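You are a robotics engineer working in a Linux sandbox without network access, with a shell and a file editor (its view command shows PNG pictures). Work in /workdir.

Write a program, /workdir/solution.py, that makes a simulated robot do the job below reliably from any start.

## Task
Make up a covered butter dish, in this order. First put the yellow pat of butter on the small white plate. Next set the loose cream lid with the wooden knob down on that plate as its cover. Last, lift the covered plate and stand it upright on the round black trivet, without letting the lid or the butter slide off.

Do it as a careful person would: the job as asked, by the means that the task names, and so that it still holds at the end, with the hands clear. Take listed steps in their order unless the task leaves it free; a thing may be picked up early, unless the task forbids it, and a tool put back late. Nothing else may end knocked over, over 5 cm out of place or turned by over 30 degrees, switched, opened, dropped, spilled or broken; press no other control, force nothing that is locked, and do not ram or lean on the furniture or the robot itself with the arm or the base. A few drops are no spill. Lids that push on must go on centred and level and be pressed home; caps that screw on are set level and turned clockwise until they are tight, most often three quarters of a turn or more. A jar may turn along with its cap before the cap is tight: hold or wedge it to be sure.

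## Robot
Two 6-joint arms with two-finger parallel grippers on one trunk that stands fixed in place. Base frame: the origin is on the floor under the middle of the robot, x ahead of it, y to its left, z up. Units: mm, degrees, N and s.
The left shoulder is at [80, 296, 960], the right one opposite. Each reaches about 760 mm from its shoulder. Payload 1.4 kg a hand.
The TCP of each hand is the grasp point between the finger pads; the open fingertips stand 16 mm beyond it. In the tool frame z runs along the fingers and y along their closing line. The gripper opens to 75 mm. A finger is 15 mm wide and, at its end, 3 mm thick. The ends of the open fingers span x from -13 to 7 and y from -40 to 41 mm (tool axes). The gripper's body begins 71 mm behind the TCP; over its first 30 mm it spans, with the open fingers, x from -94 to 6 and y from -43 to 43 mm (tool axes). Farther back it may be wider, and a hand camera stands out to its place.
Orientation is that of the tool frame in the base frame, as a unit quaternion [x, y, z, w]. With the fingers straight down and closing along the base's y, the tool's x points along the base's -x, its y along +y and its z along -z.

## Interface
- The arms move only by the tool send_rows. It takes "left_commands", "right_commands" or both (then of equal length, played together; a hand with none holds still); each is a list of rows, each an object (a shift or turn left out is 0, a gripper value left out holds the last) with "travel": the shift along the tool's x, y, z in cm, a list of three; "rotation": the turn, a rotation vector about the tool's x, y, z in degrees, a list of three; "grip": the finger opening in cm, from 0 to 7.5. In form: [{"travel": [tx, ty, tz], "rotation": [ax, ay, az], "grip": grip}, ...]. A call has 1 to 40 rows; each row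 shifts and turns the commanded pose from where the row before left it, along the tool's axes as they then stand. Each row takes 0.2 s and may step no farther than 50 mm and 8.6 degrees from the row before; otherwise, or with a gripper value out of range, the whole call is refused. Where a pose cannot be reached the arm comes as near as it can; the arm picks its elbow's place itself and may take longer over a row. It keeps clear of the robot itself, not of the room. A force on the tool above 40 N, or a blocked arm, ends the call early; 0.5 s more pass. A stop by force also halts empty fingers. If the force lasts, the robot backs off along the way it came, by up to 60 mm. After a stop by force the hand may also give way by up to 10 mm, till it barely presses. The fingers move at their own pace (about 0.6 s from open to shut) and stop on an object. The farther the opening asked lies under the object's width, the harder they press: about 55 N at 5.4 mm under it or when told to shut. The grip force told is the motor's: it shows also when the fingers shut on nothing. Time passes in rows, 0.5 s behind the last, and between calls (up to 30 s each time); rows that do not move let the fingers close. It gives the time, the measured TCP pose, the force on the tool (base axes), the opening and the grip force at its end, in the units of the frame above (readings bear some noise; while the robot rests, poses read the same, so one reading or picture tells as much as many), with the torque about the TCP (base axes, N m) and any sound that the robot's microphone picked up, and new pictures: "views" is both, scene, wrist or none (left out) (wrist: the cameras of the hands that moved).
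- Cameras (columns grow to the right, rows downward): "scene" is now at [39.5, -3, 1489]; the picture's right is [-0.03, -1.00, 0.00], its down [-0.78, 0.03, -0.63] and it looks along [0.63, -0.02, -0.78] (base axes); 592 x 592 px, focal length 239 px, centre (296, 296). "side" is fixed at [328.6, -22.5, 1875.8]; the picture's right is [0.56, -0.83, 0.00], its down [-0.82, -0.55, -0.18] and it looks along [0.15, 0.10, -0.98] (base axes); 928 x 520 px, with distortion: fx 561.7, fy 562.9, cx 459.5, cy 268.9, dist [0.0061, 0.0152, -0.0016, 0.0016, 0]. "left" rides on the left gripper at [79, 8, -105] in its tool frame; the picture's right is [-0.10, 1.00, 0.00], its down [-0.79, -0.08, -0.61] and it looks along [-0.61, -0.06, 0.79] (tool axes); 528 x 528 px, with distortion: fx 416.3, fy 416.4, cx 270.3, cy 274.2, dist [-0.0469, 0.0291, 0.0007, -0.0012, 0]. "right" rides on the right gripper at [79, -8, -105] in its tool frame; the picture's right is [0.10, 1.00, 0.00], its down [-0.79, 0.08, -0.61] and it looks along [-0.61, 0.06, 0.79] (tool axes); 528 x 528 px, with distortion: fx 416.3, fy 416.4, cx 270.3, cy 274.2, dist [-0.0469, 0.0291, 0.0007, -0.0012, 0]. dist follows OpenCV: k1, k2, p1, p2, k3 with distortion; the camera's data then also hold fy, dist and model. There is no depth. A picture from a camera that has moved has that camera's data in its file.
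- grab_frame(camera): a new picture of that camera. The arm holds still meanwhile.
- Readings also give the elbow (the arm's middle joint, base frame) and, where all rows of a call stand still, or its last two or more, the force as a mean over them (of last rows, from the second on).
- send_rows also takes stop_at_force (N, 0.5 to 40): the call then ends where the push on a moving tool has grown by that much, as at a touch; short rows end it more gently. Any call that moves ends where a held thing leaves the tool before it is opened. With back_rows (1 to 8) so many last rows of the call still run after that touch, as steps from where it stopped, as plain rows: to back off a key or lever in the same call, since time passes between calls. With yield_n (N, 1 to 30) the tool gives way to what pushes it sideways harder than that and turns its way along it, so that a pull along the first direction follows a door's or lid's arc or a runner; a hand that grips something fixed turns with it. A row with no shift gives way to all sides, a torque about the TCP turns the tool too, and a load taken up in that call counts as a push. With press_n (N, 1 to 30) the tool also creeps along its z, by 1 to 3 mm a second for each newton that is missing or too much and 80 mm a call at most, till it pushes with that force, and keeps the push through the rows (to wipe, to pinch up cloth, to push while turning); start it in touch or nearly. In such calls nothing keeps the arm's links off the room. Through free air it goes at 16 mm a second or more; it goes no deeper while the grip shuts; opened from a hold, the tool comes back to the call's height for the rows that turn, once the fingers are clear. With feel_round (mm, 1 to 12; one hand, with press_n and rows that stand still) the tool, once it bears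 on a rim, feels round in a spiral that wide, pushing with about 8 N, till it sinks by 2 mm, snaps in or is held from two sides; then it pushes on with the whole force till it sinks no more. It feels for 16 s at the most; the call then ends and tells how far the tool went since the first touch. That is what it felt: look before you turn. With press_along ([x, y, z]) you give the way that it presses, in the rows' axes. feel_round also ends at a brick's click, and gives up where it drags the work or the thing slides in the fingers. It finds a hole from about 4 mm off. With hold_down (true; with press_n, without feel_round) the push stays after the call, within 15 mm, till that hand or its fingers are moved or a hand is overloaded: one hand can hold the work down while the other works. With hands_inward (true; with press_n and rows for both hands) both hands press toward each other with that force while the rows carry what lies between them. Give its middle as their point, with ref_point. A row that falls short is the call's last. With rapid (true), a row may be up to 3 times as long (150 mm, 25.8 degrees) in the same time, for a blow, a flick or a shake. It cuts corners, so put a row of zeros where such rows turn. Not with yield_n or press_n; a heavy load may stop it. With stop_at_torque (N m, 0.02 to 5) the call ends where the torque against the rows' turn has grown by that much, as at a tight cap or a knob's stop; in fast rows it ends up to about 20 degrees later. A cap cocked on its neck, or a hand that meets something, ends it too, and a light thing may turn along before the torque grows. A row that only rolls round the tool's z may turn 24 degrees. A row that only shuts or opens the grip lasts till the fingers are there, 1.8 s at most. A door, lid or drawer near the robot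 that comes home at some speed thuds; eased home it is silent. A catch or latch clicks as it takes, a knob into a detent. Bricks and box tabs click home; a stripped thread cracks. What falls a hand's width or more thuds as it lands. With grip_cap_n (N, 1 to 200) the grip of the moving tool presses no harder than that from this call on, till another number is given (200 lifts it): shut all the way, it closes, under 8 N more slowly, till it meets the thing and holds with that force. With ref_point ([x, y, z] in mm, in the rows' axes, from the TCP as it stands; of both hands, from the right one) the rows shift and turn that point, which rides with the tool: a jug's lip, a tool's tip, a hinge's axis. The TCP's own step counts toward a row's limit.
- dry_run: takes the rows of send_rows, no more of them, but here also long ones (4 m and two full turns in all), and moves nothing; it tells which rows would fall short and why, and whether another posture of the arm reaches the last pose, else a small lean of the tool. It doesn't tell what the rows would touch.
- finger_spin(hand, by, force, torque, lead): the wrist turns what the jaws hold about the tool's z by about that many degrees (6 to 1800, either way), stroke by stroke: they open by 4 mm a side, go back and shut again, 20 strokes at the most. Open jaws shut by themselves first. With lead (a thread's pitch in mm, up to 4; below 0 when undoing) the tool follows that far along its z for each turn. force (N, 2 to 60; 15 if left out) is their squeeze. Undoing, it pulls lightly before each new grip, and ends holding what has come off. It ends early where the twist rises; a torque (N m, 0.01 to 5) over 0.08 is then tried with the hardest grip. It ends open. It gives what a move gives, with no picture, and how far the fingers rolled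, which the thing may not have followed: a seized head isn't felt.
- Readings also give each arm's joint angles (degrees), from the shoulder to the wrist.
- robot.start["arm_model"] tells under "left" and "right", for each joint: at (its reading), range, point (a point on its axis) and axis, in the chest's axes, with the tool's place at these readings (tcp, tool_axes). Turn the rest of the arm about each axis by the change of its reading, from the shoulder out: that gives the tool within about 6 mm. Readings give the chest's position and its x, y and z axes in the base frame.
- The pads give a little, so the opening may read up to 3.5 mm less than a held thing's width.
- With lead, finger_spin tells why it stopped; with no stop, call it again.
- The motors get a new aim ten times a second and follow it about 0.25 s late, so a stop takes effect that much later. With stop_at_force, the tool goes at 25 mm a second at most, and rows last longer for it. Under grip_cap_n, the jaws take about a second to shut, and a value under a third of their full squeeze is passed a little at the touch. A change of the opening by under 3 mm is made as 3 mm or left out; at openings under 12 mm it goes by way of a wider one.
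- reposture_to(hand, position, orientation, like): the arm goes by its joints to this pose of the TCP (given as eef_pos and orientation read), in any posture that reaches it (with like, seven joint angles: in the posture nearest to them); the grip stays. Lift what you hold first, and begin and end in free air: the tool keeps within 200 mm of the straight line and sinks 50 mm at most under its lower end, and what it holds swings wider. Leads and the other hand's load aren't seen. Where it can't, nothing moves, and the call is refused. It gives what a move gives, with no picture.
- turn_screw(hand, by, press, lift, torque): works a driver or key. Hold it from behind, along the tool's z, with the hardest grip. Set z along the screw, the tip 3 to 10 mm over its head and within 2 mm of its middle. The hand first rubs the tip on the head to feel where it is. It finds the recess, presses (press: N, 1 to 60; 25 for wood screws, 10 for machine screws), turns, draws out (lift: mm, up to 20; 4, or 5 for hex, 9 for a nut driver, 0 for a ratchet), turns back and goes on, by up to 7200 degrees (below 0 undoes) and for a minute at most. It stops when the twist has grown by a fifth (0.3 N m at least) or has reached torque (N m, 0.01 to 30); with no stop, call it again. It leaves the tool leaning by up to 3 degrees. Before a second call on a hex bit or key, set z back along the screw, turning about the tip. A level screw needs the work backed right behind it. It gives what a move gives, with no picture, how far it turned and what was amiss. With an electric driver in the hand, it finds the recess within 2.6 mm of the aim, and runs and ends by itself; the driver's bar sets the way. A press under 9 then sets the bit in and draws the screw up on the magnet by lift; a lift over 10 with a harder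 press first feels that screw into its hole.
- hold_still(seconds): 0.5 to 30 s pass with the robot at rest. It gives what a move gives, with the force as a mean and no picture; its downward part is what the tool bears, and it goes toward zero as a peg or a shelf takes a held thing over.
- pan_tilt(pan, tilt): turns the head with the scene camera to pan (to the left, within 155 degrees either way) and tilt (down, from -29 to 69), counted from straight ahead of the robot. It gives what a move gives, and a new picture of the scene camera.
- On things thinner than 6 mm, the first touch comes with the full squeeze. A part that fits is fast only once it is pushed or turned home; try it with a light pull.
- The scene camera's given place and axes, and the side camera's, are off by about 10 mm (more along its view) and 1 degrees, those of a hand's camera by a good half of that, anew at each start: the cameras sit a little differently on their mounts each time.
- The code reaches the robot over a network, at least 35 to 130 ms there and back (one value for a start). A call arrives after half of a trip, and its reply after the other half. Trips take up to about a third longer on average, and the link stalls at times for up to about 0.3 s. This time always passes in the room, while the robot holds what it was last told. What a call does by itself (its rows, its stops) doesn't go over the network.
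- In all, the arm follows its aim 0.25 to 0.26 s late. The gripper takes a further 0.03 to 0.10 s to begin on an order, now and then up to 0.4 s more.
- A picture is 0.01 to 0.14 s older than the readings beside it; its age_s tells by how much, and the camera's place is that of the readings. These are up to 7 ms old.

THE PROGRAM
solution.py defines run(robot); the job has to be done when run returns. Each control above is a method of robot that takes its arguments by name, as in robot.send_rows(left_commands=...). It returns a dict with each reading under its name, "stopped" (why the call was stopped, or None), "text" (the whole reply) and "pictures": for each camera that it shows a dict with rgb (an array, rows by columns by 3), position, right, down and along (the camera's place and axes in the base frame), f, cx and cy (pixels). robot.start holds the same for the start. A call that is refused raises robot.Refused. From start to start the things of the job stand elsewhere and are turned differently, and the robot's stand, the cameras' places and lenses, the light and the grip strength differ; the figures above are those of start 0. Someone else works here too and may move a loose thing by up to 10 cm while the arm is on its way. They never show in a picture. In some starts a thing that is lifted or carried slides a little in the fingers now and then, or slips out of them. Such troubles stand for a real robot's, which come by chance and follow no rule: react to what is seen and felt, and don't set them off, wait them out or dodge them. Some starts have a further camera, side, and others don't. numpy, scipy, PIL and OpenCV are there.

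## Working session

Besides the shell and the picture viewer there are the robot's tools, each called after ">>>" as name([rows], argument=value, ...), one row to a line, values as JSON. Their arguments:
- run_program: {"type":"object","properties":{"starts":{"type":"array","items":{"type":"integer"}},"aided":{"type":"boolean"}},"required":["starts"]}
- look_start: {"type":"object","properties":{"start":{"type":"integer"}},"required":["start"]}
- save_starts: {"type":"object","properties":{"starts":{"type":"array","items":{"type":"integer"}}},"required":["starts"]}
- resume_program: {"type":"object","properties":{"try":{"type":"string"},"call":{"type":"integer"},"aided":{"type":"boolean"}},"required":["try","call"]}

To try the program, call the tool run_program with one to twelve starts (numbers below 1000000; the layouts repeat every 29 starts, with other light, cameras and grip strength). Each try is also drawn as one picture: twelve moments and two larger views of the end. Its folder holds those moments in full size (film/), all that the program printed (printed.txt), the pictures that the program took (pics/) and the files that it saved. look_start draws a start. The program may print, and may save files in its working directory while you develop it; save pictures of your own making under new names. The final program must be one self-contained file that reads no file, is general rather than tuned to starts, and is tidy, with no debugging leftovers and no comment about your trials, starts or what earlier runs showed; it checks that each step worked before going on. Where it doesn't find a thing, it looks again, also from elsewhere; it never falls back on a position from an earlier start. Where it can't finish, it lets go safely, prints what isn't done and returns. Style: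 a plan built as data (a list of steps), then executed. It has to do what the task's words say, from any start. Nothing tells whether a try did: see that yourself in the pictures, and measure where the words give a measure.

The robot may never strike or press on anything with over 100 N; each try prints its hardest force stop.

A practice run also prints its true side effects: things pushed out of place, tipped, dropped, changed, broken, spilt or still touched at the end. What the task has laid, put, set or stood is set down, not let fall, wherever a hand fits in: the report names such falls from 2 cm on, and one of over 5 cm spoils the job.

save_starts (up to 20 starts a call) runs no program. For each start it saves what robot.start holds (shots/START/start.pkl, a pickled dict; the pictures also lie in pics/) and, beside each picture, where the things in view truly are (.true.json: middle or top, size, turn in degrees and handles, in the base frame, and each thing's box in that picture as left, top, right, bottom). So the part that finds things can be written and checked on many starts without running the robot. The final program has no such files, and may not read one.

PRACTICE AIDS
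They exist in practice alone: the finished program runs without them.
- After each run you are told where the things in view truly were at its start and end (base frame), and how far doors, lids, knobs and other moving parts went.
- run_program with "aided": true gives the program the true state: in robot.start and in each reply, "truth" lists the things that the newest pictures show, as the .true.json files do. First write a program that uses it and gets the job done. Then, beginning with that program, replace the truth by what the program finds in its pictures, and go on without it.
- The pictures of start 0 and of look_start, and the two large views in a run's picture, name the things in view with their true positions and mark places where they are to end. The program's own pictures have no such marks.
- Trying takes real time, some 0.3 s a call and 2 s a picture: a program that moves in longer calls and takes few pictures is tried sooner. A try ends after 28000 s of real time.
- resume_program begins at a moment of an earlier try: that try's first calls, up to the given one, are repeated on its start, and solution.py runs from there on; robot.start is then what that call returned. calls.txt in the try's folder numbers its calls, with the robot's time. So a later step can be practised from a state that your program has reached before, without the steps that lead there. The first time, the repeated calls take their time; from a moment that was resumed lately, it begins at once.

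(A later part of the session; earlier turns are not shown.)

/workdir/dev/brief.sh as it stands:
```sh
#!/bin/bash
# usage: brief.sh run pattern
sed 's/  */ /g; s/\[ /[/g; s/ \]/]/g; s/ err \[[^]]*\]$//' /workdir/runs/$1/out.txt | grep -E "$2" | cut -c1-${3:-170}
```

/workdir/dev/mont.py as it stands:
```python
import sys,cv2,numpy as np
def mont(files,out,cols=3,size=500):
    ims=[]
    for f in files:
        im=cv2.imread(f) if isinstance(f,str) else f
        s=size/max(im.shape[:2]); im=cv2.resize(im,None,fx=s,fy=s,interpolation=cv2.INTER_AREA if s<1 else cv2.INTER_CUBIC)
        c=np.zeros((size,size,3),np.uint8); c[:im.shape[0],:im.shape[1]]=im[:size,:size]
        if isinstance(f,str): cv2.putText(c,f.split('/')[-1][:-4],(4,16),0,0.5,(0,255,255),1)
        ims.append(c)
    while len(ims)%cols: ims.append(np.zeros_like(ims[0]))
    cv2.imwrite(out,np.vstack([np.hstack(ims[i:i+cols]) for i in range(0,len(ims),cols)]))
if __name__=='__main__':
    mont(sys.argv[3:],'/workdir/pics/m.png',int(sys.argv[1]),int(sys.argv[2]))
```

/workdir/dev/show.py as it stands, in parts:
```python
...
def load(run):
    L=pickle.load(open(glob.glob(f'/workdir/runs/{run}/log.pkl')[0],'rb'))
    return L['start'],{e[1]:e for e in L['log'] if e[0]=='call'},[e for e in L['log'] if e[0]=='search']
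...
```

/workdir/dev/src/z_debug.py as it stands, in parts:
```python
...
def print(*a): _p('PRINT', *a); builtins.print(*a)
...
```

```bash
cd /workdir/dev; python show.py 4 400 020_start6 34 43 46 56 59 63 82 93; ./brief.sh 020_start6 '==|fit butter|note butter|!!|PRINT|grip|grasp|hold' 170 | tail -75
```

```text
128 fit butter 150 0.73 [458.3 -22.6 918.6] tilt 0.3 -true [7.3 -2.6 -2.4]
128 note butter 0.73 [459.1 -22.7 917.5] inn [-0.6 -0.1 1.3] 0.3 -true [8.1 -2.7 -3.5]
128 grasp left [457.1 -18.9 937.] lean 30 skew -23 m40 clear 44 cpu 0.0
128 == take ['put the butter on the plate']
128 grasp left [457.1 -18.9 937.] lean 30 skew -23 m40 clear 44 cpu 0.0
129 grip (75,) 74.9 0.0 t 298.4
132 grip (70,) 70.1 0.1 t 305.9
134 fit butter 6 0.61 [457.1 -18.4 921.6] tilt 0.7 -true [6.1 1.6 0.6]
134 note butter 0.61 [458.5 -22.1 917.7] inn [-2.1 4.4 4.1] 0.7 -true [7.5 -2.1 -3.3]
134 grasp left [456.6 -18.2 937.2] lean 30 skew -26 m40 clear 44 cpu 0.0
137 fit butter 6 0.46 [455.3 -18.5 919.2] tilt 0.6 -true [4.3 1.5 -1.8]
137 note butter 0.46 [456.6 -20.8 918.6] inn [-3.2 3.6 1.5] 0.6 -true [5.6 -0.8 -2.4]
140 fit butter 6 0.41 [456.4 -17.7 918.8] tilt 0.5 -true [5.4 2.3 -2.2]
140 note butter 0.41 [456.3 -19.2 918.9] inn [-0.2 3.1 0.2] 0.5 -true [5.3 0.8 -2.1]
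143 fit butter 6 0.40 [455.1 -15.9 918.3] tilt 0.5 -true [4.1 4.1 -2.7]
143 note butter 0.40 [455.2 -17. 919.1] inn [-1.3 3.3 -0.6] 0.5 -true [4.2 3. -1.9]
146 grip (0, 3.5) 42.6 2.6 t 328.4
146 == carry []
148 fit butter 1 0.52 [455.1 -17. 949.3] tilt 3.2 -true [0.1 2. -0.7]
149 fit butter 1 0.70 [459.8 -17.9 953.9] tilt 3.2 -true [4.8 1.1 3.9]
149 hold [5.3 -0.6 18.6] up [-27.7 3.1 -50.1] at [457. -17.3 951.2] tilt 3.1 (None) -true [2. 1.7 1.2] True
151 fit butter 1 0.56 [443.2 27.2 947.] tilt 3.0 -true [1.2 0.2 4.]
152 fit butter 1 0.55 [444.5 26.4 947.2] tilt 1.2 -true [2.5 -0.6 4.2]
152 hold [5. -1.3 19.2] up [-28.1 3.4 -49.8] at [443.5 26. 947.7] tilt 0.8 (None) -true [1.5 -1. 4.7] True
154 fit butter 1 0.34 [440.7 26.8 928.3] tilt 4.2 -true [-1.3 -3.2 5.3]
155 fit butter 1 0.73 [443.7 27.1 927.4] tilt 0.6 -true [1.7 -2.9 4.4]
155 hold [5. -1.3 19.2] up [-28.1 3.4 -49.8] at [442.3 27.3 930.7] tilt 0.3 (None) -true [0.3 -2.7 7.7] True
157 == release []
158 grip (47.7,) 47.7 0.1 t 340.9
161 fit butter 6 0.54 [453.3 19.8 920.6] tilt 0.4 -true [9.3 -8.2 3.6]
161 note butter 0.54 [451.7 21.5 920.5] inn [8.1 -6.6 0.5] 0.4 -true [7.7 -6.5 3.5]
161 == survey []
164 fit butter 150 0.61 [452.4 27.1 913.2] tilt 0.2 -true [8.4 -0.9 -3.8]
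164 note butter 0.61 [449.7 22.6 921.4] inn [-8.4 15.6 -6.8] 0.1 -true [5.7 -5.4 4.4]
164 grasp left [463.7 265.7 961.] lean 30 skew 0 m73 clear 84 cpu 0.0
164 == take ['cover the plate with the lid']
164 grasp left [463.7 265.7 961.] lean 30 skew 0 m73 clear 84 cpu 0.0
165 grip (75,) 74.9 0.0 t 360.2
168 grip (46,) 46.7 0.0 t 367.8
170 grasp left [466. 267.1 961.3] lean 30 skew 0 m72 clear 84 cpu 0.0
183 grip (0, 35) 19.8 32.5 t 384.8
183 == carry []
186 hold [19.2 0.3 42.2] up [-28.8 -0.1 -49.6] at [472.9 266.4 950.] tilt 0.3 (0) -true [10.9 -2.6 5.] True
189 hold [19.1 0.3 42.4] up [-28.7 -0.2 -49.6] at [474.8 148.9 956.4] tilt 0.6 (1) -true [7.8 -6.1 3.4] True
192 hold [19.2 0.3 42.3] up [-28.8 -0.1 -49.5] at [444.8 22.8 957.6] tilt 0.1 (0) -true [5.8 -6.2 3.6] True
195 hold [19.2 0.4 42.2] up [-28.8 -0.1 -49.5] at [444.9 22.8 940.9] tilt 0.3 (0) -true [5.9 -5.2 3.9] True
198 == release []
199 grip (35.8,) 35.8 0.1 t 403.2
202 == survey []
205 fit butter 150 0.49 COLOUR [-32 7 3 2] [304.8 212.6 915.5] tilt 0.0 -true [-139.2 184.6 -1.5]
205 fit butter 6 0.00 [450.4 22.8 920.7] tilt 0.0 -true [6.4 -5.2 3.7]
205 grasp right [382.3 -26.3 936.] lean 58 skew -0 m97 clear 27 cpu 0.0
205 == take ['stand the covered plate on the trivet']
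205 grasp right [382.3 -26.3 936.] lean 58 skew -0 m97 clear 27 cpu 0.0
206 grip (75,) 74.9 0.0 t 422.7
209 grip (40,) 39.0 0.0 t 431.3
211 grasp right [382.9 -24.6 935.1] lean 58 skew -0 m97 clear 27 cpu 0.0
212 grip (28,) 26.9 0.1 t 437.5
222 grip (16,) 17.0 0.1 t 447.5
228 grip (0, 200) 1.6 56.7 t 454.2
228 == carry []
232 hold [-2.3 20.4 80.] up [-0. 49.9 -28.2] at [444.1 24. 939.2] tilt 3.6 (3) -true [4.1 -4. -1.8] True
235 hold [-2.2 20.2 79.8] up [-0.2 49.9 -28.2] at [489.1 26.7 943.3] tilt 3.6 (3) -true [5.1 -5.3 -0.7] True
238 hold [-2.3 20.4 80.2] up [-0.3 49.9 -28.2] at [538.6 24.9 946.6] tilt 2.8 (2) -true [4.6 -4.1 -0.4] True
241 hold [-2.4 20.7 80.5] up [-0.4 49.7 -28.6] at [588.9 19. 946.9] tilt 1.5 (1) -true [5.9 -5. 0.9] True
244 hold [-2.4 20.4 80.3] up [-0.2 49.8 -28.3] at [638.6 9. 942.7] tilt 1.3 (1) -true [4.6 -5. 1.7] True
247 hold [-2.7 20.3 80.3] up [-0. 49.9 -28.3] at [690.5 -6.4 942.4] tilt 0.9 (0) -true [5.5 -4.4 2.4] True
250 hold [-2.6 20.2 80.2] up [-0.1 49.9 -28.2] at [740.9 -25.5 942.1] tilt 0.5 (1) -true [4.9 -5.5 2.1] True
254 hold [-2.6 20.2 80.1] up [-0.1 49.9 -28.1] at [740.9 -23.6 940.] tilt 0.2 (1) -true [4.9 -3.6 2.] True
256 == release []
257 grip (16,) 15.7 0.1 t 484.4
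260 == survey []
263 fit butter 150 0.06 COLOUR [2 0 0 1] [818.9 54.1 911.7] tilt 0.0 -true [78.9 75.1 -23.3]
263 fit butter 6 0.00 [739.2 -24.3 935.7] tilt 0.0 -true [-0.8 -3.3 0.7]
PRINT The covered dish is on the trivet.
```

View /workdir/pics/m.png

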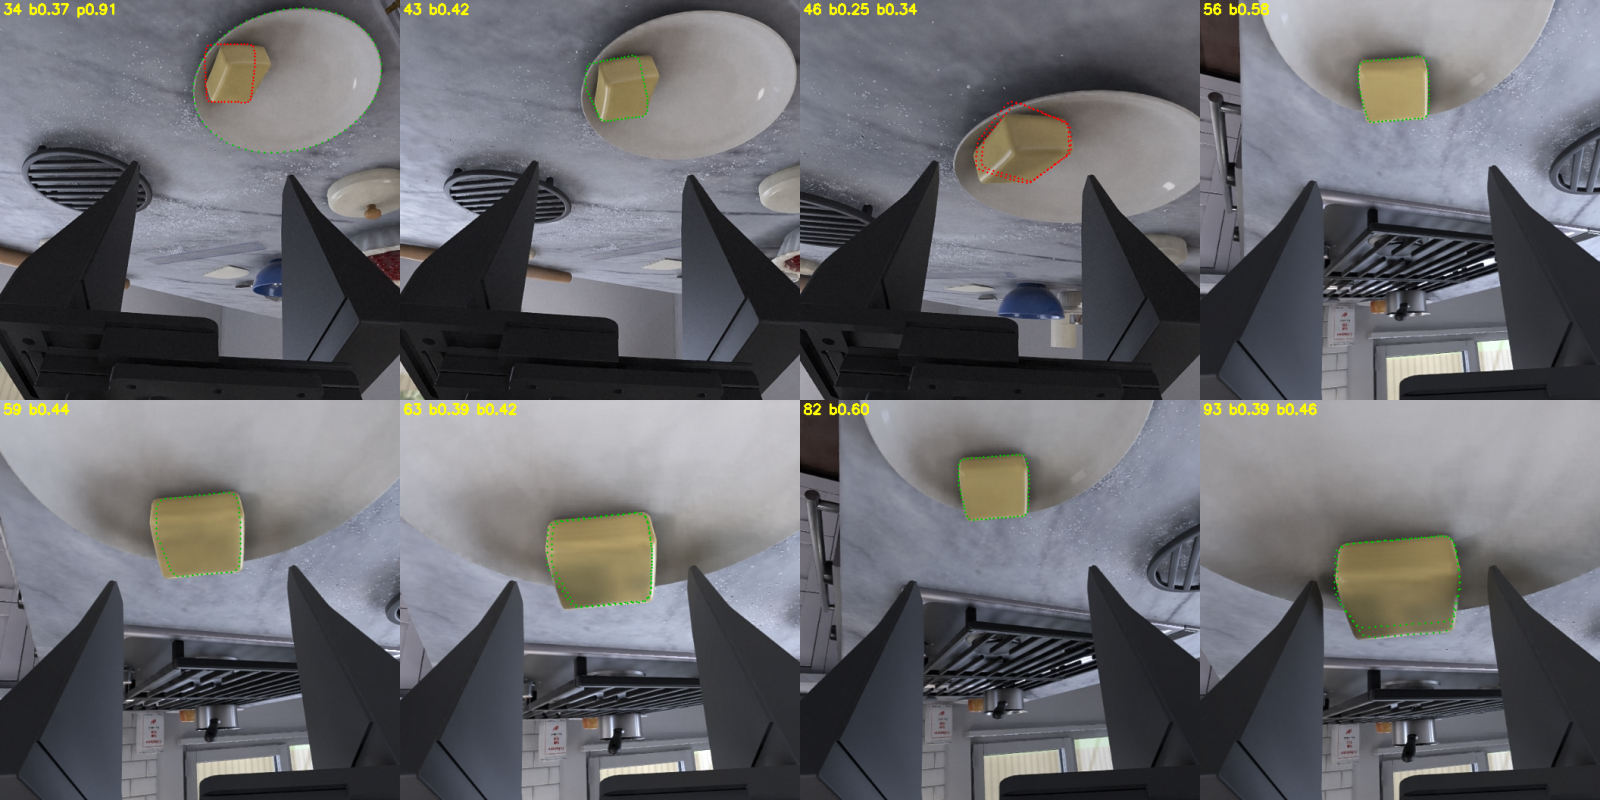

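```bash
cd /workdir/dev; ./brief.sh 020_start12 '==|fit butter|note butter|note plate|note lid|!!|PRINT|grip \(0|hold' 150 | sed -n '12,110p'
```

```text
14 note butter 0.76 [573.8 -182.8 908.2] inn [1.4 0.9 0.6] 0.2 -true [0.8 -6.8 -1.8]
19 fit butter 6 0.74 [574.2 -180.2 909.6] tilt 0.5 -true [1.2 -4.2 -0.4]
19 note butter 0.74 [574.8 -181.1 907.6] inn [0.4 2.6 1.4] 0.5 -true [1.8 -5.1 -2.4]
22 fit butter 6 0.70 [575. -180.9 908.1] tilt 0.4 -true [2. -4.9 -1.9]
22 note butter 0.70 [574.8 -181.1 907.3] inn [0.3 0.2 0.5] 0.4 -true [1.8 -5.1 -2.7]
23 grip (0, 3.5) 42.8 3.9 t 40.3
23 == carry []
25 fit butter 1 0.81 [575.3 -180.6 939.5] tilt 1.2 -true [2.3 -4.6 -2.5]
26 note plate 0.66 [427.7 8.6 907.5] inn [1.4 -1.2 -0.4] 1.3 -true [-0.3 -7.4 -2.5]
26 hold [7.9 0.4 17.4] up [-28.3 -0. -49.8] at [576.2 -182.4 939.1] tilt 0.5 (None) -true [3.2 -6.4 -2.9] True
28 fit butter 1 0.79 [510.7 -77.6 942.7] tilt 1.3 -true [3.7 -5.6 -1.3]
29 fit butter 1 0.75 [505.6 -81.2 941.7] tilt 1.0 -true [-1.4 -9.2 -2.3]
29 note plate 0.68 [430.2 9.7 907.5] inn [0.8 -1.5 -0.7] 1.2 -true [2.2 -6.3 -2.5]
29 hold [8.2 0.2 17.] up [-28.4 0.1 -49.8] at [508.7 -77.9 942.] tilt 0.3 (None) -true [1.7 -5.9 -2.] True
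PRINT Setback: HARNESS let go
32 == release []
36 fit butter 6 0.50 COLOUR [9 35 7 12] [458.2 -17. 910.6] tilt 0.2 -true [4.2 -5. -7.4]
36 note butter 0.50 [464.3 -22.1 912.1] inn [-14.4 10.7 -2.9] 0.2 -true [10.3 -10.1 -5.9]
36 note plate 0.86 [435.2 5.8 906.3] inn [3. -4.2 0.8] 0.5 -true [7.2 -10.2 -3.7]
36 == survey []
39 fit butter 150 0.62 [463.4 -19.3 912.1] tilt 0.1 -true [9.4 -7.3 -5.9]
39 note plate 0.90 [434. 7.3 906.] inn [-5.3 2.6 3.3] 1.0 -true [6. -8.7 -4.]
39 note lid 0.84 [540. 212.9 905.8] inn [2.7 -1.7 -1.6] 0.7 -true [10. -7.1 -4.2]
39 note butter 0.62 [463.4 -18.8 911.8] inn [2. -1.4 -0.3] 0.3 -true [9.4 -6.8 -6.2]
39 == take ['put the butter on the plate']
42 note lid 0.83 [538.8 212. 905.7] inn [-1.5 -1.5 -3.6] 0.5 -true [8.8 -8. -4.3]
42 note plate 0.79 [434.1 7.9 905.8] inn [0.7 1. -2.3] 0.4 -true [6.1 -8.1 -4.2]
45 fit butter 6 0.47 [465.6 -19.2 912.] tilt 0.3 -true [11.6 -7.2 -6.]
45 note butter 0.47 [465.1 -19. 911.6] inn [1.2 0.1 0.6] 0.3 -true [11.1 -7. -6.4]
48 fit butter 6 0.53 [466.5 -18.2 911.] tilt 0.3 -true [12.5 -6.2 -7.]
48 note butter 0.53 [465.7 -18.6 911.4] inn [1.3 0.8 -0.5] 0.3 -true [11.7 -6.6 -6.6]
51 fit butter 6 0.52 [465.6 -18.2 911.7] tilt 0.6 -true [11.6 -6.2 -6.3]
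51 note butter 0.52 [465.7 -18.3 911.4] inn [-0.1 0.4 0.4] 0.6 -true [11.7 -6.3 -6.6]
57 fit butter 6 0.41 [465.3 -21.4 913.7] tilt 0.7 -true [9.3 -7.4 -4.3]
57 note butter 0.41 [465.5 -20.2 911.5] inn [-0.5 -3.2 2.2] 0.7 -true [9.5 -6.2 -6.5]
61 grip (0, 3.5) 43.3 2.3 t 103.9
61 == carry []
65 fit butter 1 0.65 [463.6 -22.4 945.4] tilt 3.3 -true [7.6 -7.4 -2.6]
66 fit butter 1 0.37 [465.9 -20.2 943.2] tilt 3.3 -true [9.9 -5.2 -4.8]
66 note plate 0.81 [433.3 6.9 905.4] inn [-3.1 -4.7 -0.4] 0.5 -true [8.3 -4.1 -4.6]
66 hold [9.8 2. 15.9] up [-25.1 -3.9 -51.3] at [463.6 -22.3 945.3] tilt 3.3 (None) -true [7.6 -7.3 -2.7] True
68 fit butter 1 0.68 [434. 4.6 939.8] tilt 0.5 -true [5. -6.4 -3.2]
69 fit butter 1 0.51 [437.3 6.4 937.9] tilt 0.6 -true [8.3 -4.6 -5.1]
69 note plate 0.81 [432.5 5.8 905.8] inn [-0.5 -2. -0.2] 0.4 -true [7.5 -5.2 -4.2]
69 hold [9.9 2.2 15.8] up [-25.1 -3.9 -51.4] at [435.6 6.1 939.8] tilt 0.3 (None) -true [6.6 -4.9 -3.2] True
73 fit butter 1 0.63 [431.6 6.1 921.3] tilt 0.7 -true [6.6 -5.9 -3.7]
74 fit butter 1 0.47 [434. 4.5 922.9] tilt 0.4 -true [9. -7.5 -2.1]
74 note plate 0.82 [432.2 5.9 905.8] inn [0.2 -0.9 -0.7] 0.2 -true [7.2 -5.1 -4.2]
74 hold [10.3 2.4 15.5] up [-24.8 -4.1 -51.5] at [432.4 5.9 922.3] tilt 0.4 (None) -true [7.4 -6.1 -2.7] True
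78 == release []
82 fit butter 6 0.45 [436.4 6. 910.7] tilt 0.3 -true [10.4 -6. -5.3]
82 note butter 0.45 [435.1 6.1 911.9] inn [4.1 -0.6 -1.1] 0.3 -true [9.1 -5.9 -4.1]
82 note plate 0.84 [433.3 4.2 906.4] inn [1.4 -4.1 1.5] 0.8 -true [8.3 -6.8 -3.6]
82 == survey []
85 fit butter 150 0.69 [437.9 2.4 903.2] tilt 0.2 -true [11.9 -9.6 -12.8]
85 note plate 0.90 [432. 3.2 906.6] inn [-4.6 -1.8 3.4] 0.7 -true [7. -7.8 -3.4]
85 note lid 0.84 [541.5 211.9 906.6] inn [1.5 0.8 -1.2] 0.4 -true [11.5 -8.1 -3.4]
85 note butter 0.69 [433. 4.4 913.] inn [4.6 -4.3 -9.6] 0.1 -true [7. -7.6 -3.]
85 == take ['cover the plate with the lid']
88 note lid 0.76 [541.9 213.5 906.5] inn [-2.1 -3.1 -14.1] 1.2 -true [11.9 -6.5 -3.5]
88 note plate 0.84 [433.3 4.9 907.] inn [0.1 0.5 1.2] 0.6 -true [8.3 -6.1 -3.]
91 note lid 0.85 [538. 215. 906.7] inn [-1.8 2.8 -6.9] 0.3 -true [8. -5. -3.3]
94 note lid 0.86 [535.3 216.9 907.3] inn [-2.6 0.8 -1.9] 0.3 -true [5.3 -3.1 -2.7]
98 note lid 0.83 [534.4 218.2 907.3] inn [0.3 1. 0.3] 0.6 -true [4.4 -1.8 -2.7]
101 note lid 0.80 [533.4 218.5 907.3] inn [-0.1 -0.5 -0.5] 0.4 -true [3.4 -1.5 -2.7]
102 grip (0, 35) 20.1 34.0 t 165.9
102 == carry []
105 note plate 0.83 [428.9 7.9 907.3] inn [-0.2 0.5 0.2] 0.6 -true [3.9 -3.1 -2.7]
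105 hold [19.5 -0.3 41.2] up [-28.3 0.2 -49.8] at [534.1 217.3 945.] tilt 0.4 (0) -true [3.1 -1.7 -3.] True
108 note plate 0.87 [428.7 8.2 907.5] inn [0.1 0.2 0.1] 0.4 -true [3.7 -2.8 -2.5]
108 hold [19.6 -0.3 41.2] up [-28.3 0.1 -49.8] at [495.6 104.3 948.5] tilt 0.2 (0) -true [3.6 -3.7 -2.5] True
111 note plate 0.87 [428.8 8.2 907.7] inn [-0. -0.3 0.] 0.1 -true [3.8 -2.8 -2.3]
111 hold [19.6 -0.1 41.2] up [-28.3 0.1 -49.8] at [427.5 9.2 948.9] tilt 0.3 (1) -true [2.5 -3.8 -1.1] True
114 note plate 0.86 [428.6 8.2 907.8] inn [-0.4 -0.4 0.2] 0.1 -true [3.6 -2.8 -2.2]
114 hold [19.7 -0.1 41.1] up [-28.3 0. -49.8] at [427.6 7.3 933.2] tilt 0.5 (0) -true [3.6 -3.7 -0.8] True
116 == release []
120 note lid 0.85 [427.6 6.7 921.7] inn [1.1 -2.2 2.7] 1.7 -true [3.6 -2.3 -2.3]
120 note plate 0.82 [428.2 8.1 908.2] inn [-0.1 -1. -0.3] 1.1 -true [3.2 -2.9 -1.8]
120 == survey []
123 fit butter 150 0.45 COLOUR [-21 13 6 2] [303. 176.8 908.7] tilt 0.0 -true [-123. 165.8 -7.3]
123 fit butter 6 0.00 [430.1 8.3 914.2] tilt 0.0 -true [4.1 -2.7 -1.8]
123 note plate 0.89 [428.6 7.6 908.1] inn [-0.6 -0.9 1.7] 0.6 -true [3.6 -3.4 -1.9]
123 note lid 0.77 [429.6 5.3 921.5] inn [-0.2 -2.2 3.8] 1.3 -true [6.6 -2.7 -2.5]
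123 == take ['stand the covered plate on the trivet']
126 note lid 0.76 [429.2 5.2 921.2] inn [-0.4 0.9 -0.2] 2.7 -true [6.2 -1.8 -2.8]
126 note plate 0.78 [429. 8.5 907.8] inn [1.5 0.8 -0.6] 1.2 -true [4. -2.5 -2.2]
129 note lid 0.83 [428. 4.3 921.9] inn [-1.1 0.8 2.8] 2.4 -true [5. -2.7 -2.1]
129 note plate 0.87 [429.3 8.5 908.2] inn [0.8 0. -0.] 0.5 -true [4.3 -2.5 -1.8]
133 note lid 0.67 [427.7 4.6 921.3] inn [0.7 1. 0.5] 1.8 -true [4.7 -1.4 -2.7]
133 note plate 0.83 [429.9 9.1 907.2] inn [1.6 1.2 -1.7] 0.6 -true [4.9 -1.9 -2.8]
136 note lid 0.68 [427.2 4.3 920.3] inn [0.6 0.7 -0.] 1.5 -true [4.2 -1.7 -3.7]
136 note plate 0.81 [430.3 9.3 906.7] inn [0.7 0.6 -0.9] 0.5 -true [5.3 -1.7 -3.3]
139 note lid 0.67 [426.8 4.2 919.8] inn [0.9 0.9 0.6] 1.5 -true [3.8 -1.8 -4.2]
139 note plate 0.82 [430.3 9.3 906.2] inn [0.2 0.3 -1.3] 0.6 -true [5.3 -1.7 -3.8]
142 note lid 0.61 [427.2 4.4 919.4] inn [1.8 1.3 -0.4] 1.5 -true [4.2 -1.6 -4.6]
142 note plate 0.82 [430.7 9.5 905.8] inn [1. 0.7 -1.1] 0.5 -true [5.7 -1.5 -4.2]
143 grip (0, 200) 1.7 59.1 t 229.7
143 == carry []
146 hold [-3.8 25.8 83.] up [3.1 47.9 -31.3] at [435.7 11.4 934.8] tilt 3.0 (2) -true [8.7 -1.6 -6.2] True
```

```bash
cd /workdir/dev; ./brief.sh 020_start11 '==|fit|note|!!|PRINT|grasp' 150 | awk '/HARNESS/{f=1} f' | head -70
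```

```text
PRINT Setback: HARNESS let go
119 == release []
126 fit lid 1 0.21 [562.4 -89.9 922.2] tilt 0.5 -true [8.4 9.1 -10.8]
126 fit plate 1 0.54 [566.4 -92.8 902.1] tilt 0.7 -true [-3.6 10.2 -20.9]
126 note plate 0.54 [568.9 -92.8 908.3] inn [-9.7 -5. -6.4] 0.7 -true [-1.1 10.2 -14.7]
126 fit trivet 1 0.49 [672.4 -98.9 918.5] tilt 1.3 -true [-2.6 12.1 8.5]
126 == survey []
129 fit lid 25 0.59 [572.8 -91. 906.3] tilt 0.7 -true [18.8 8. -26.7]
129 fit plate 25 0.66 [605.3 -95.5 908.1] tilt 1.0 -true [35.3 7.5 -14.9]
129 fit butter 150 0.51 COLOUR [-22 9 3 3] [517.5 -75.9 908.8] tilt 0.1 -true [-47.5 26.1 -19.2]
129 fit butter 6 0.00 [576.1 -87.4 914.3] tilt 0.0 -true [11.1 14.6 -13.7]
129 fit trivet 25 0.93 [668.1 -94.7 909.7] tilt 1.0 -true [-6.9 16.3 -0.3]
129 note trivet 0.93 [670.5 -94.9 908.2] inn [-2.6 0.2 1.5] 1.0 -true [-4.5 16.1 -1.8]
129 note plate 0.66 [588.3 -92.4 908.3] inn [36.4 -2.7 -0.2] 1.0 -true [18.3 10.6 -14.7]
129 note lid 0.59 [561. -87.8 921.8] inn [-0.8 -6.5 -15.] 0.6 -true [7. 11.2 -11.2]
129 grasp right [556.2 -89.8 966.5] lean 40 skew 0 m45 clear 15 cpu 0.0
129 == take ['set the lid aside']
129 grasp right [556.2 -89.8 966.5] lean 40 skew 0 m45 clear 15 cpu 0.0
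132 fit lid 1 0.25 [563. -82.7 927.8] tilt 0.8 -true [9. 16.3 -5.2]
132 fit lid 9 0.27 [564.8 -81. 924.6] tilt 2.2 -true [10.8 18. -8.4]
PRINT Setback: the lid is not where it was
132 == survey []
134 fit lid 25 0.57 [563.1 -87.9 921.5] tilt 0.9 -true [9.1 11.1 -11.5]
134 fit plate 25 0.66 [607.9 -95.4 907.4] tilt 0.9 -true [37.9 7.6 -15.6]
134 fit butter 150 0.47 COLOUR [-15 8 2 3] [515.5 -86.5 908.2] tilt 0.1 -true [-49.5 15.5 -19.8]
134 fit butter 6 0.00 [589.7 -91.7 914.2] tilt 0.0 -true [24.7 10.3 -13.8]
134 fit trivet 25 0.82 [667.6 -93.8 911.1] tilt 1.2 -true [-7.4 17.2 1.1]
134 note trivet 0.82 [671.5 -94.3 908.1] inn [-4.2 0.4 2.9] 1.2 -true [-3.5 16.7 -1.9]
134 note plate 0.66 [590.2 -92.2 908.1] inn [18.3 -3.6 -0.8] 0.9 -true [20.2 10.8 -14.9]
134 note lid 0.57 [561.9 -87.8 921.7] inn [1.7 -0. 0.3] 0.8 -true [7.9 11.2 -11.3]
134 grasp right [557.1 -89.8 966.4] lean 40 skew 0 m44 clear 15 cpu 0.0
134 == take ['set the lid aside']
134 grasp right [557.1 -89.8 966.4] lean 40 skew 0 m44 clear 15 cpu 0.0
137 fit lid 1 0.28 [563.2 -82.7 926.8] tilt 0.2 -true [9.2 16.3 -6.2]
137 fit lid 9 0.27 [563.1 -82.9 927.] tilt 0.6 -true [9.1 16.1 -6.]
PRINT Setback: the lid is not where it was
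137 == survey []
139 fit lid 25 0.57 [563.3 -88.1 921.5] tilt 0.9 -true [9.3 10.9 -11.5]
139 fit plate 25 0.65 [607.8 -95.4 907.5] tilt 0.9 -true [37.8 7.6 -15.5]
139 fit butter 150 0.47 COLOUR [-13 11 3 3] [528.8 -59.1 908.6] tilt 0.0 -true [-36.2 42.9 -19.4]
139 fit butter 6 0.00 [589.9 -92.2 914.1] tilt 0.0 -true [24.9 9.8 -13.9]
139 fit trivet 25 0.84 [667.3 -93.7 911.2] tilt 1.2 -true [-7.7 17.3 1.2]
139 note trivet 0.84 [671.2 -94.2 908.1] inn [-4.2 0.5 3.1] 1.2 -true [-3.8 16.8 -1.9]
139 note plate 0.65 [590.3 -92.3 908.1] inn [18.1 -3.2 -0.7] 0.9 -true [20.3 10.7 -14.9]
139 note lid 0.57 [562.4 -87.9 921.7] inn [1. -0.3 0.3] 0.9 -true [8.4 11.1 -11.3]
139 grasp left [557.4 -84. 964.9] lean 55 skew 0 m36 clear 15 cpu 0.0
139 == take ['set the lid aside']
139 grasp left [557.4 -84. 964.9] lean 55 skew 0 m36 clear 15 cpu 0.0
142 fit lid 1 0.22 COLOUR [-14 11 4 5] [-8 1 1 13] [562.3 -87.7 921.9] tilt 0.1 -true [8.3 11.3 -11.1]
142 fit lid 9 0.32 [543.8 -80.6 938.4] tilt 3.4 -true [-10.2 18.4 5.4]
PRINT Setback: the lid is not where it was
142 == survey []
144 fit lid 25 0.56 [563.1 -88.1 921.6] tilt 0.9 -true [9.1 10.9 -11.4]
144 fit plate 25 0.67 [607.6 -95.1 907.3] tilt 1.0 -true [37.6 7.9 -15.7]
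144 fit butter 150 0.52 COLOUR [-13 10 4 3] [529.7 -57.5 908.7] tilt 0.1 -true [-35.3 44.5 -19.3]
144 fit butter 6 0.00 [590. -92.2 914.1] tilt 0.0 -true [25. 9.8 -13.9]
144 fit trivet 25 0.84 [667.1 -93.7 911.4] tilt 1.1 -true [-7.9 17.3 1.4]
144 note trivet 0.84 [671.1 -94.2 908.1] inn [-4.2 0.5 3.3] 1.1 -true [-3.9 16.8 -1.9]
144 note plate 0.67 [590. -91.9 908.1] inn [17.7 -2.9 -0.9] 1.0 -true [20. 11.1 -14.9]
144 note lid 0.56 [562.6 -87.9 921.7] inn [0.4 -0.1 0.3] 0.8 -true [8.6 11.1 -11.3]
144 grasp right [557.7 -90. 966.4] lean 40 skew 0 m44 clear 15 cpu 0.0
144 == take ['set the lid aside']
144 grasp right [557.7 -90. 966.4] lean 40 skew 0 m44 clear 15 cpu 0.0
147 fit lid 1 0.25 [563.3 -82.4 926.6] tilt 0.2 -true [9.3 16.6 -6.4]
147 fit lid 9 0.25 [562.8 -82.9 927.4] tilt 0.6 -true [8.8 16.1 -5.6]
PRINT Setback: the lid is not where it was
147 == survey []
149 fit lid 25 0.57 [563.2 -87.8 921.2] tilt 0.7 -true [9.2 11.2 -11.8]
149 fit plate 25 0.66 [607.9 -95.2 907.3] tilt 0.9 -true [37.9 7.8 -15.7]
149 fit butter 150 0.50 COLOUR [-19 9 3 3] [515.6 -77.2 912.3] tilt 0.1 -true [-49.4 24.8 -15.7]
```

```bash
cd /workdir/dev; python show.py 4 400 020_start12 36 57 66 74 82 108 020_start11 126 129r 132 142; ./brief.sh 020_start12 '==|!!|PRINT|grip|hold|fit butter' 150 | tail -32; python - <<'E'
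from show import *
for run,ns in (('020_start12',[36,57,82,108,111,114,120,146]),('020_start11',[126,132]),('020_start6',[34,161,192])):
    st,calls,searches=load(run)
    for n in ns:
        print(run,n,[(t['name'],t.get('centre') or t.get('top'),t.get('tilt'),t.get('size')) for t in calls[n][4].get('truth',[]) if t['name'] in('butter pat','side plate','lid')])
E
```

```text
160 grip (75,) 74.7 0.1 t 260.7
163 grip (46,) 46.0 0.0 t 268.3
177 grip (0, 35) 20.1 34.1 t 286.5
177 == carry []
180 hold [26.3 -0.3 36.7] up [-35.6 0.1 -44.9] at [529.7 35.5 947.2] tilt 4.1 (4) -true [2.7 -4.5 -9.8] True
183 hold [26.2 -0.3 36.7] up [-35.6 0.1 -44.9] at [521.3 26.2 950.6] tilt 0.7 (1) -true [2.3 -3.8 -9.4] True
186 hold [26.4 -0.2 36.4] up [-35.6 0.2 -44.9] at [521. 24.9 929.3] tilt 0.2 (0) -true [1. -4.1 -8.7] True
188 == release []
189 grip (36.1,) 36.1 0.1 t 297.0
192 == survey []
195 fit butter 150 0.39 COLOUR [-2 13 7 2] [304.4 36. 905.1] tilt 0.1 -true [-232.6 -8. -10.9]
195 fit butter 6 0.00 [520. 23.1 911.7] tilt 0.0 -true [-17. -20.9 -4.3]
195 == take ['stand the covered plate on the trivet']
196 grip (75,) 75.0 0.0 t 315.5
199 grip (40,) 39.5 0.1 t 322.6
202 grip (28,) 27.6 0.1 t 328.9
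217 grip (16,) 15.6 0.1 t 341.9
222 grip (0, 200) 2.1 58.9 t 347.2
222 == carry []
226 hold [3.1 19.5 84.2] up [-2.1 50.2 -27.5] at [524.8 30.3 930.4] tilt 5.0 (3) -true [2.8 -1.7 -7.6] True
231 hold [3. 19.5 85.1] up [-2.1 50.4 -27.2] at [567.1 15.8 941.6] tilt 5.1 (3) -true [5.1 -3.2 -7.4] True
234 hold [3. 19.5 85.4] up [-2.1 50.4 -27.2] at [614.8 0.6 943.7] tilt 3.3 (1) -true [7.8 -1.4 -7.3] False
237 hold [3. 19.5 85.3] up [-1.9 50.4 -27.2] at [662.1 -22.5 942.] tilt 1.7 (1) -true [7.1 -0.5 -7.] True
241 hold [2.8 19.8 85.4] up [-1.3 50.7 -26.6] at [709.2 -51.9 939.5] tilt 0.5 (2) -true [9.2 -3.9 -6.5] True
244 hold [2.8 19.8 85.4] up [-1.2 50.8 -26.5] at [743.7 -85.5 933.6] tilt 0.5 (2) -true [8.7 -5.5 -6.4] True
246 hold [2.7 19.7 85.2] up [-1.1 50.8 -26.5] at [743.7 -86.3 933.6] tilt 0.6 (2) -true [8.7 -6.3 -6.4] True
248 == release []
249 grip (16,) 16.3 0.0 t 376.3
252 == survey []
255 fit butter 150 0.29 COLOUR [-31 2 2 1] [671.7 -61.7 906.1] tilt 0.0 -true [-89.3 8.3 -27.9]
255 fit butter 6 0.00 [737.9 -85. 929.5] tilt 0.0 -true [-23.1 -15. -4.5]
PRINT The covered dish is on the trivet.
020_start12 36 [('butter pat', [454.0, -12.0, 929.0], None, None), ('lid', [530.0, 220.0, 932.0], 0, [112.0, 112.0, 44.0]), ('side plate', [428.0, 16.0, 920.0], 0, [160.0, 158.0, 20.0])]
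020_start12 57 [('butter pat', [456.0, -14.0, 929.0], None, None), ('lid', [530.0, 220.0, 932.0], 0, [112.0, 112.0, 44.0]), ('side plate', [426.0, 11.0, 926.0], 9, [160.0, 158.0, 20.0])]
020_start12 82 [('butter pat', [426.0, 12.0, 927.0], None, None), ('lid', [530.0, 220.0, 932.0], 0, [112.0, 112.0, 44.0]), ('side plate', [425.0, 11.0, 920.0], 0, [160.0, 158.0, 20.0])]
020_start12 108 [('butter pat', [426.0, 12.0, 927.0], None, None), ('lid', [492.0, 108.0, 973.0], 0, [112.0, 112.0, 44.0]), ('side plate', [425.0, 11.0, 920.0], 0, [160.0, 158.0, 20.0])]
020_start12 111 [('butter pat', [426.0, 12.0, 927.0], None, None), ('lid', [425.0, 13.0, 972.0], 1, [112.0, 112.0, 44.0]), ('side plate', [425.0, 11.0, 920.0], 0, [160.0, 158.0, 20.0])]
020_start12 114 [('butter pat', [426.0, 12.0, 927.0], None, None), ('lid', [424.0, 11.0, 956.0], 0, [112.0, 112.0, 44.0]), ('side plate', [425.0, 11.0, 920.0], 0, [160.0, 158.0, 20.0])]
020_start12 120 [('butter pat', [426.0, 11.0, 927.0], None, None), ('lid', [424.0, 9.0, 946.0], 2, [112.0, 112.0, 44.0]), ('side plate', [425.0, 11.0, 920.0], 0, [160.0, 158.0, 20.0])]
020_start12 146 [('butter pat', [428.0, 14.0, 959.0], None, None), ('lid', [424.0, 9.0, 978.0], 3, [112.0, 112.0, 44.0]), ('side plate', [427.0, 13.0, 951.0], 2, [160.0, 158.0, 20.0])]
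020_start11 126 [('butter pat', [565.0, -102.0, 939.0], None, None), ('lid', [554.0, -99.0, 955.0], 20, [112.0, 112.0, 44.0]), ('side plate', [570.0, -103.0, 933.0], 19, [160.0, 158.0, 20.0])]
020_start11 132 [('butter pat', [565.0, -102.0, 939.0], None, None), ('lid', [554.0, -99.0, 955.0], 20, [112.0, 112.0, 44.0]), ('side plate', [570.0, -103.0, 933.0], 19, [160.0, 158.0, 20.0])]
020_start6 34 [('butter pat', [451.0, -20.0, 932.0], None, None), ('lid', [462.0, 270.0, 932.0], 0, [112.0, 112.0, 44.0]), ('side plate', [440.0, 28.0, 920.0], 0, [160.0, 158.0, 20.0])]
020_start6 161 [('butter pat', [444.0, 28.0, 928.0], None, None), ('lid', [462.0, 270.0, 932.0], 0, [112.0, 112.0, 44.0]), ('side plate', [440.0, 28.0, 920.0], 0, [160.0, 158.0, 20.0])]
020_start6 192 [('butter pat', [444.0, 28.0, 928.0], None, None), ('lid', [439.0, 29.0, 976.0], 0, [112.0, 112.0, 44.0]), ('side plate', [440.0, 28.0, 920.0], 0, [160.0, 158.0, 20.0])]
```

View /workdir/pics/m.png

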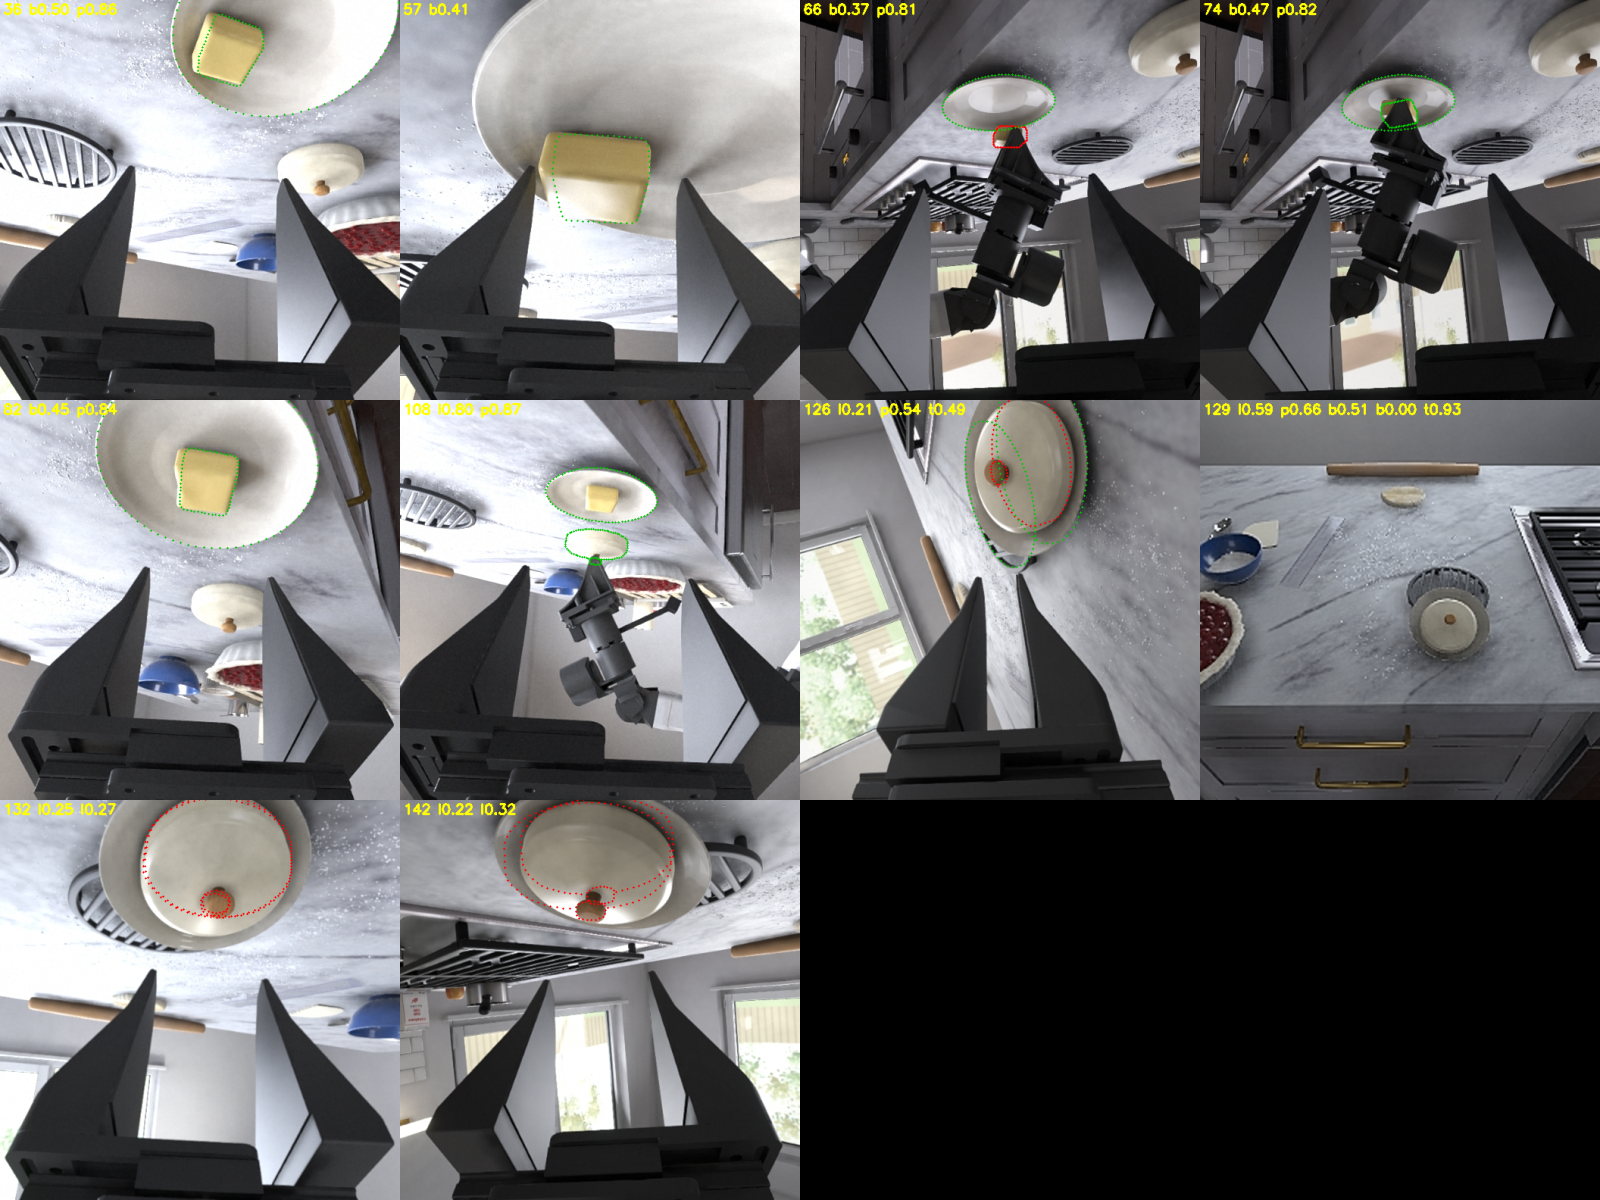

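```bash
cd /workdir/dev; ./brief.sh 020_start12 '.' 190 | awk '$1>=143 && $1<=160 || /PRINT/' | grep -v 'fit butter'; python show.py 4 400 020_start12 145 146 148 149 151 152 153 154 155 156 157 158 159; python - <<'E'
from show import *
for run,ns in (('020_start12',range(143,200)),):
    st,calls,searches=load(run)
    for n in ns:
        if calls[n][4].get('pictures'): print(run,n,[(t['name'][:6],t.get('centre') or t.get('top'),t.get('tilt')) for t in calls[n][4].get('truth',[]) if t['name'] in('butter pat','side plate','lid')])
E
```

```text
PRINT Setback: HARNESS let go
143 grip (0, 200) 1.7 59.1 t 229.7
143 == carry []
144 move r [366 -41 959] by [0 0 34] err [2.7 -0.6 -0.6] 0.1 F [0.6 -0.9 -6.2] w 1.9 m91
145 fit plate 1 0.51 [435.7 11.4 934.8] tilt 3.0 -true [8.7 -1.6 -6.2]
146 fit trivet 1 0.85 [745.6 -79.4 905.7] tilt 0.5 -true [0.6 -1.4 -4.3]
146 note trivet 0.85 [745.8 -79.7 905.8] inn [-0.3 0.3 -0.1] 0.5 -true [0.8 -1.7 -4.2]
146 hold [-3.8 25.8 83.] up [3.1 47.9 -31.3] at [435.7 11.4 934.8] tilt 3.0 (2) -true [8.7 -1.6 -6.2] True
147 move r [416 -36 962] by [40 -26 4] err [-1.5 2. 2.5] 0.7 F [-4.1 1.2 -4.2] w 1.9 m87
148 fit plate 1 0.56 [487. 12.9 939.9] tilt 2.7 -true [14. -2.1 -9.1]
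149 fit trivet 1 0.87 [746.1 -79.2 905.9] tilt 0.5 -true [1.1 -1.2 -4.1]
149 note trivet 0.87 [746. -79.5 905.8] inn [0.3 0.5 0.] 0.5 -true [1. -1.5 -4.2]
149 hold [-3.9 25.7 83.2] up [3. 47.9 -31.3] at [483.6 10.8 941.3] tilt 2.9 (1) -true [10.6 -4.2 -6.7] True
150 !! [('stopped', 'stopped in row 6 (right hand): the held thing left the tool; the commanded pose is now the measured one')]
150 move r [463 -38 962] by [40 -28 -3] err [4.8 9.2 36.7] 7.1 F [0.5 -0.2 0.3] w 0.0 m85
PRINT Setback: the right arm was stopped: stopped in row 6 (right hand): the held thing left the tool; the commanded pose is now the measured one
151 == release []
152 grip (16.0,) 16.0 0.0 t 241.5
153 move r [462 -27 998] by [-2 0 -4] err [-0.3 -0.3 -0.6] 0.3 F [-2. 0.4 0.] w 16.0 m84
154 move r [435 -45 1013] by [-31 0 16] err [0.5 0. -0.7] 0.3 F [3.8 -0.5 0.1] w 16.0 m85
155 move r [379 -83 1061] by [-68 0 48] err [0.2 -2.2 1.9] 0.6 F [4.6 0.6 0.9] w 16.0 m88
156 fit lid 1 0.61 [526. 27.6 919.7] tilt 1.1 -true [-3. -10.4 -4.3]
156 note lid 0.61 [525.1 23.2 919.3] inn [-1.1 17.1 0.3] 1.1 -true [-3.9 -14.8 -4.7]
156 fit plate 1 0.81 [521.4 17.3 901.4] tilt 0.1 -true [5.4 -11.7 -8.6]
156 note plate 0.81 [520.9 19.4 905.6] inn [-8.9 -11.5 -4.3] 0.1 -true [4.9 -9.6 -4.4]
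156 fit trivet 1 0.64 [746.4 -89.5 899.7] tilt 1.0 -true [1.4 -11.5 -10.3]
156 note trivet 0.64 [744.3 -83.5 905.4] inn [-0.5 -10.3 -5.9] 1.0 -true [-0.7 -5.5 -4.6]
156 == survey []
157 move l [238 461 1030] by [44 171 -75] err [-0.7 -1. -1.1] 0.5 F [-2.4 -2. -2.8] w 75.0 m38
158 move r [238 -461 1030] by [146 -376 -34] err [0.8 0.5 1.3] 0.1 F [0.1 -0.1 0.2] w 16.0 m43
159 fit lid 25 0.78 [534.9 35.1 920.2] tilt 1.2 -true [5.9 -2.9 -3.8]
159 fit plate 25 0.91 [521.8 24.7 902.6] tilt 0.4 -true [5.8 -4.3 -7.4]
159 fit trivet 25 0.89 [742.3 -81. 907.8] tilt 0.8 -true [-2.7 -3. -2.2]
159 note trivet 0.89 [744.4 -82.4 905.4] inn [-2. 2.5 2.3] 0.8 -true [-0.6 -4.4 -4.6]
159 note plate 0.91 [520.3 23.5 905.4] inn [0.1 1.6 -2.8] 0.4 -true [4.3 -5.5 -4.6]
159 note lid 0.78 [533.4 32.8 919.] inn [6.4 4.2 1.1] 1.1 -true [4.4 -5.2 -5.]
159 grasp left [528.9 35.4 963.7] lean 40 skew 0 m45 clear 53 cpu 0.0
159 == take ['cover the plate with the lid']
159 grasp left [528.9 35.4 963.7] lean 40 skew 0 m45 clear 53 cpu 0.0
160 grip (75,) 74.7 0.1 t 260.7
PRINT The covered dish is on the trivet.
no picture at 151
no picture at 152
no picture at 153
no picture at 154
no picture at 155
no picture at 157
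no picture at 158
020_start12 145 [('butter', [428.0, 14.0, 959.0], None), ('lid', [424.0, 9.0, 978.0], 3), ('side p', [427.0, 13.0, 951.0], 2)]
020_start12 146 [('butter', [428.0, 14.0, 959.0], None), ('lid', [424.0, 9.0, 978.0], 3), ('side p', [427.0, 13.0, 951.0], 2)]
020_start12 148 [('butter', [474.0, 15.0, 966.0], None), ('lid', [471.0, 11.0, 985.0], 3), ('side p', [473.0, 15.0, 959.0], 1)]
020_start12 149 [('butter', [474.0, 15.0, 966.0], None), ('lid', [471.0, 11.0, 985.0], 3), ('side p', [473.0, 15.0, 958.0], 1)]
020_start12 156 [('butter', [537.0, 44.0, 927.0], None), ('lid', [529.0, 38.0, 946.0], 5), ('side p', [516.0, 29.0, 920.0], 0)]
020_start12 159 [('butter', [537.0, 44.0, 927.0], None), ('lid', [529.0, 38.0, 946.0], 5), ('side p', [516.0, 29.0, 920.0], 0)]
020_start12 162 [('butter', [537.0, 44.0, 927.0], None), ('lid', [529.0, 38.0, 946.0], 5), ('side p', [516.0, 29.0, 920.0], 0)]
020_start12 165 [('butter', [537.0, 44.0, 927.0], None), ('lid', [529.0, 38.0, 946.0], 5), ('side p', [516.0, 29.0, 920.0], 0)]
020_start12 168 [('butter', [537.0, 44.0, 927.0], None), ('lid', [529.0, 38.0, 946.0], 5), ('side p', [516.0, 29.0, 920.0], 0)]
020_start12 173 [('butter', [537.0, 44.0, 927.0], None), ('lid', [529.0, 38.0, 946.0], 5), ('side p', [516.0, 29.0, 920.0], 0)]
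020_start12 176 [('butter', [537.0, 44.0, 927.0], None), ('lid', [529.0, 38.0, 946.0], 5), ('side p', [516.0, 29.0, 920.0], 0)]
020_start12 179 [('butter', [537.0, 44.0, 927.0], None), ('lid', [527.0, 40.0, 979.0], 4), ('side p', [516.0, 29.0, 920.0], 0)]
020_start12 180 [('butter', [537.0, 44.0, 927.0], None), ('lid', [527.0, 40.0, 979.0], 4), ('side p', [516.0, 29.0, 920.0], 0)]
020_start12 182 [('butter', [537.0, 44.0, 927.0], None), ('lid', [519.0, 30.0, 982.0], 1), ('side p', [516.0, 29.0, 920.0], 0)]
020_start12 183 [('butter', [537.0, 44.0, 927.0], None), ('lid', [519.0, 30.0, 982.0], 1), ('side p', [516.0, 29.0, 920.0], 0)]
020_start12 185 [('butter', [537.0, 44.0, 927.0], None), ('lid', [520.0, 29.0, 960.0], 0), ('side p', [516.0, 29.0, 920.0], 0)]
020_start12 186 [('butter', [537.0, 44.0, 927.0], None), ('lid', [520.0, 29.0, 960.0], 0), ('side p', [516.0, 29.0, 920.0], 0)]
020_start12 192 [('butter', [537.0, 44.0, 927.0], None), ('lid', [517.0, 29.0, 944.0], 7), ('side p', [516.0, 29.0, 920.0], 0)]
020_start12 195 [('butter', [537.0, 44.0, 927.0], None), ('lid', [517.0, 29.0, 944.0], 7), ('side p', [516.0, 29.0, 920.0], 0)]
020_start12 198 [('butter', [537.0, 44.0, 927.0], None), ('lid', [517.0, 29.0, 944.0], 7), ('side p', [516.0, 29.0, 920.0], 0)]
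```

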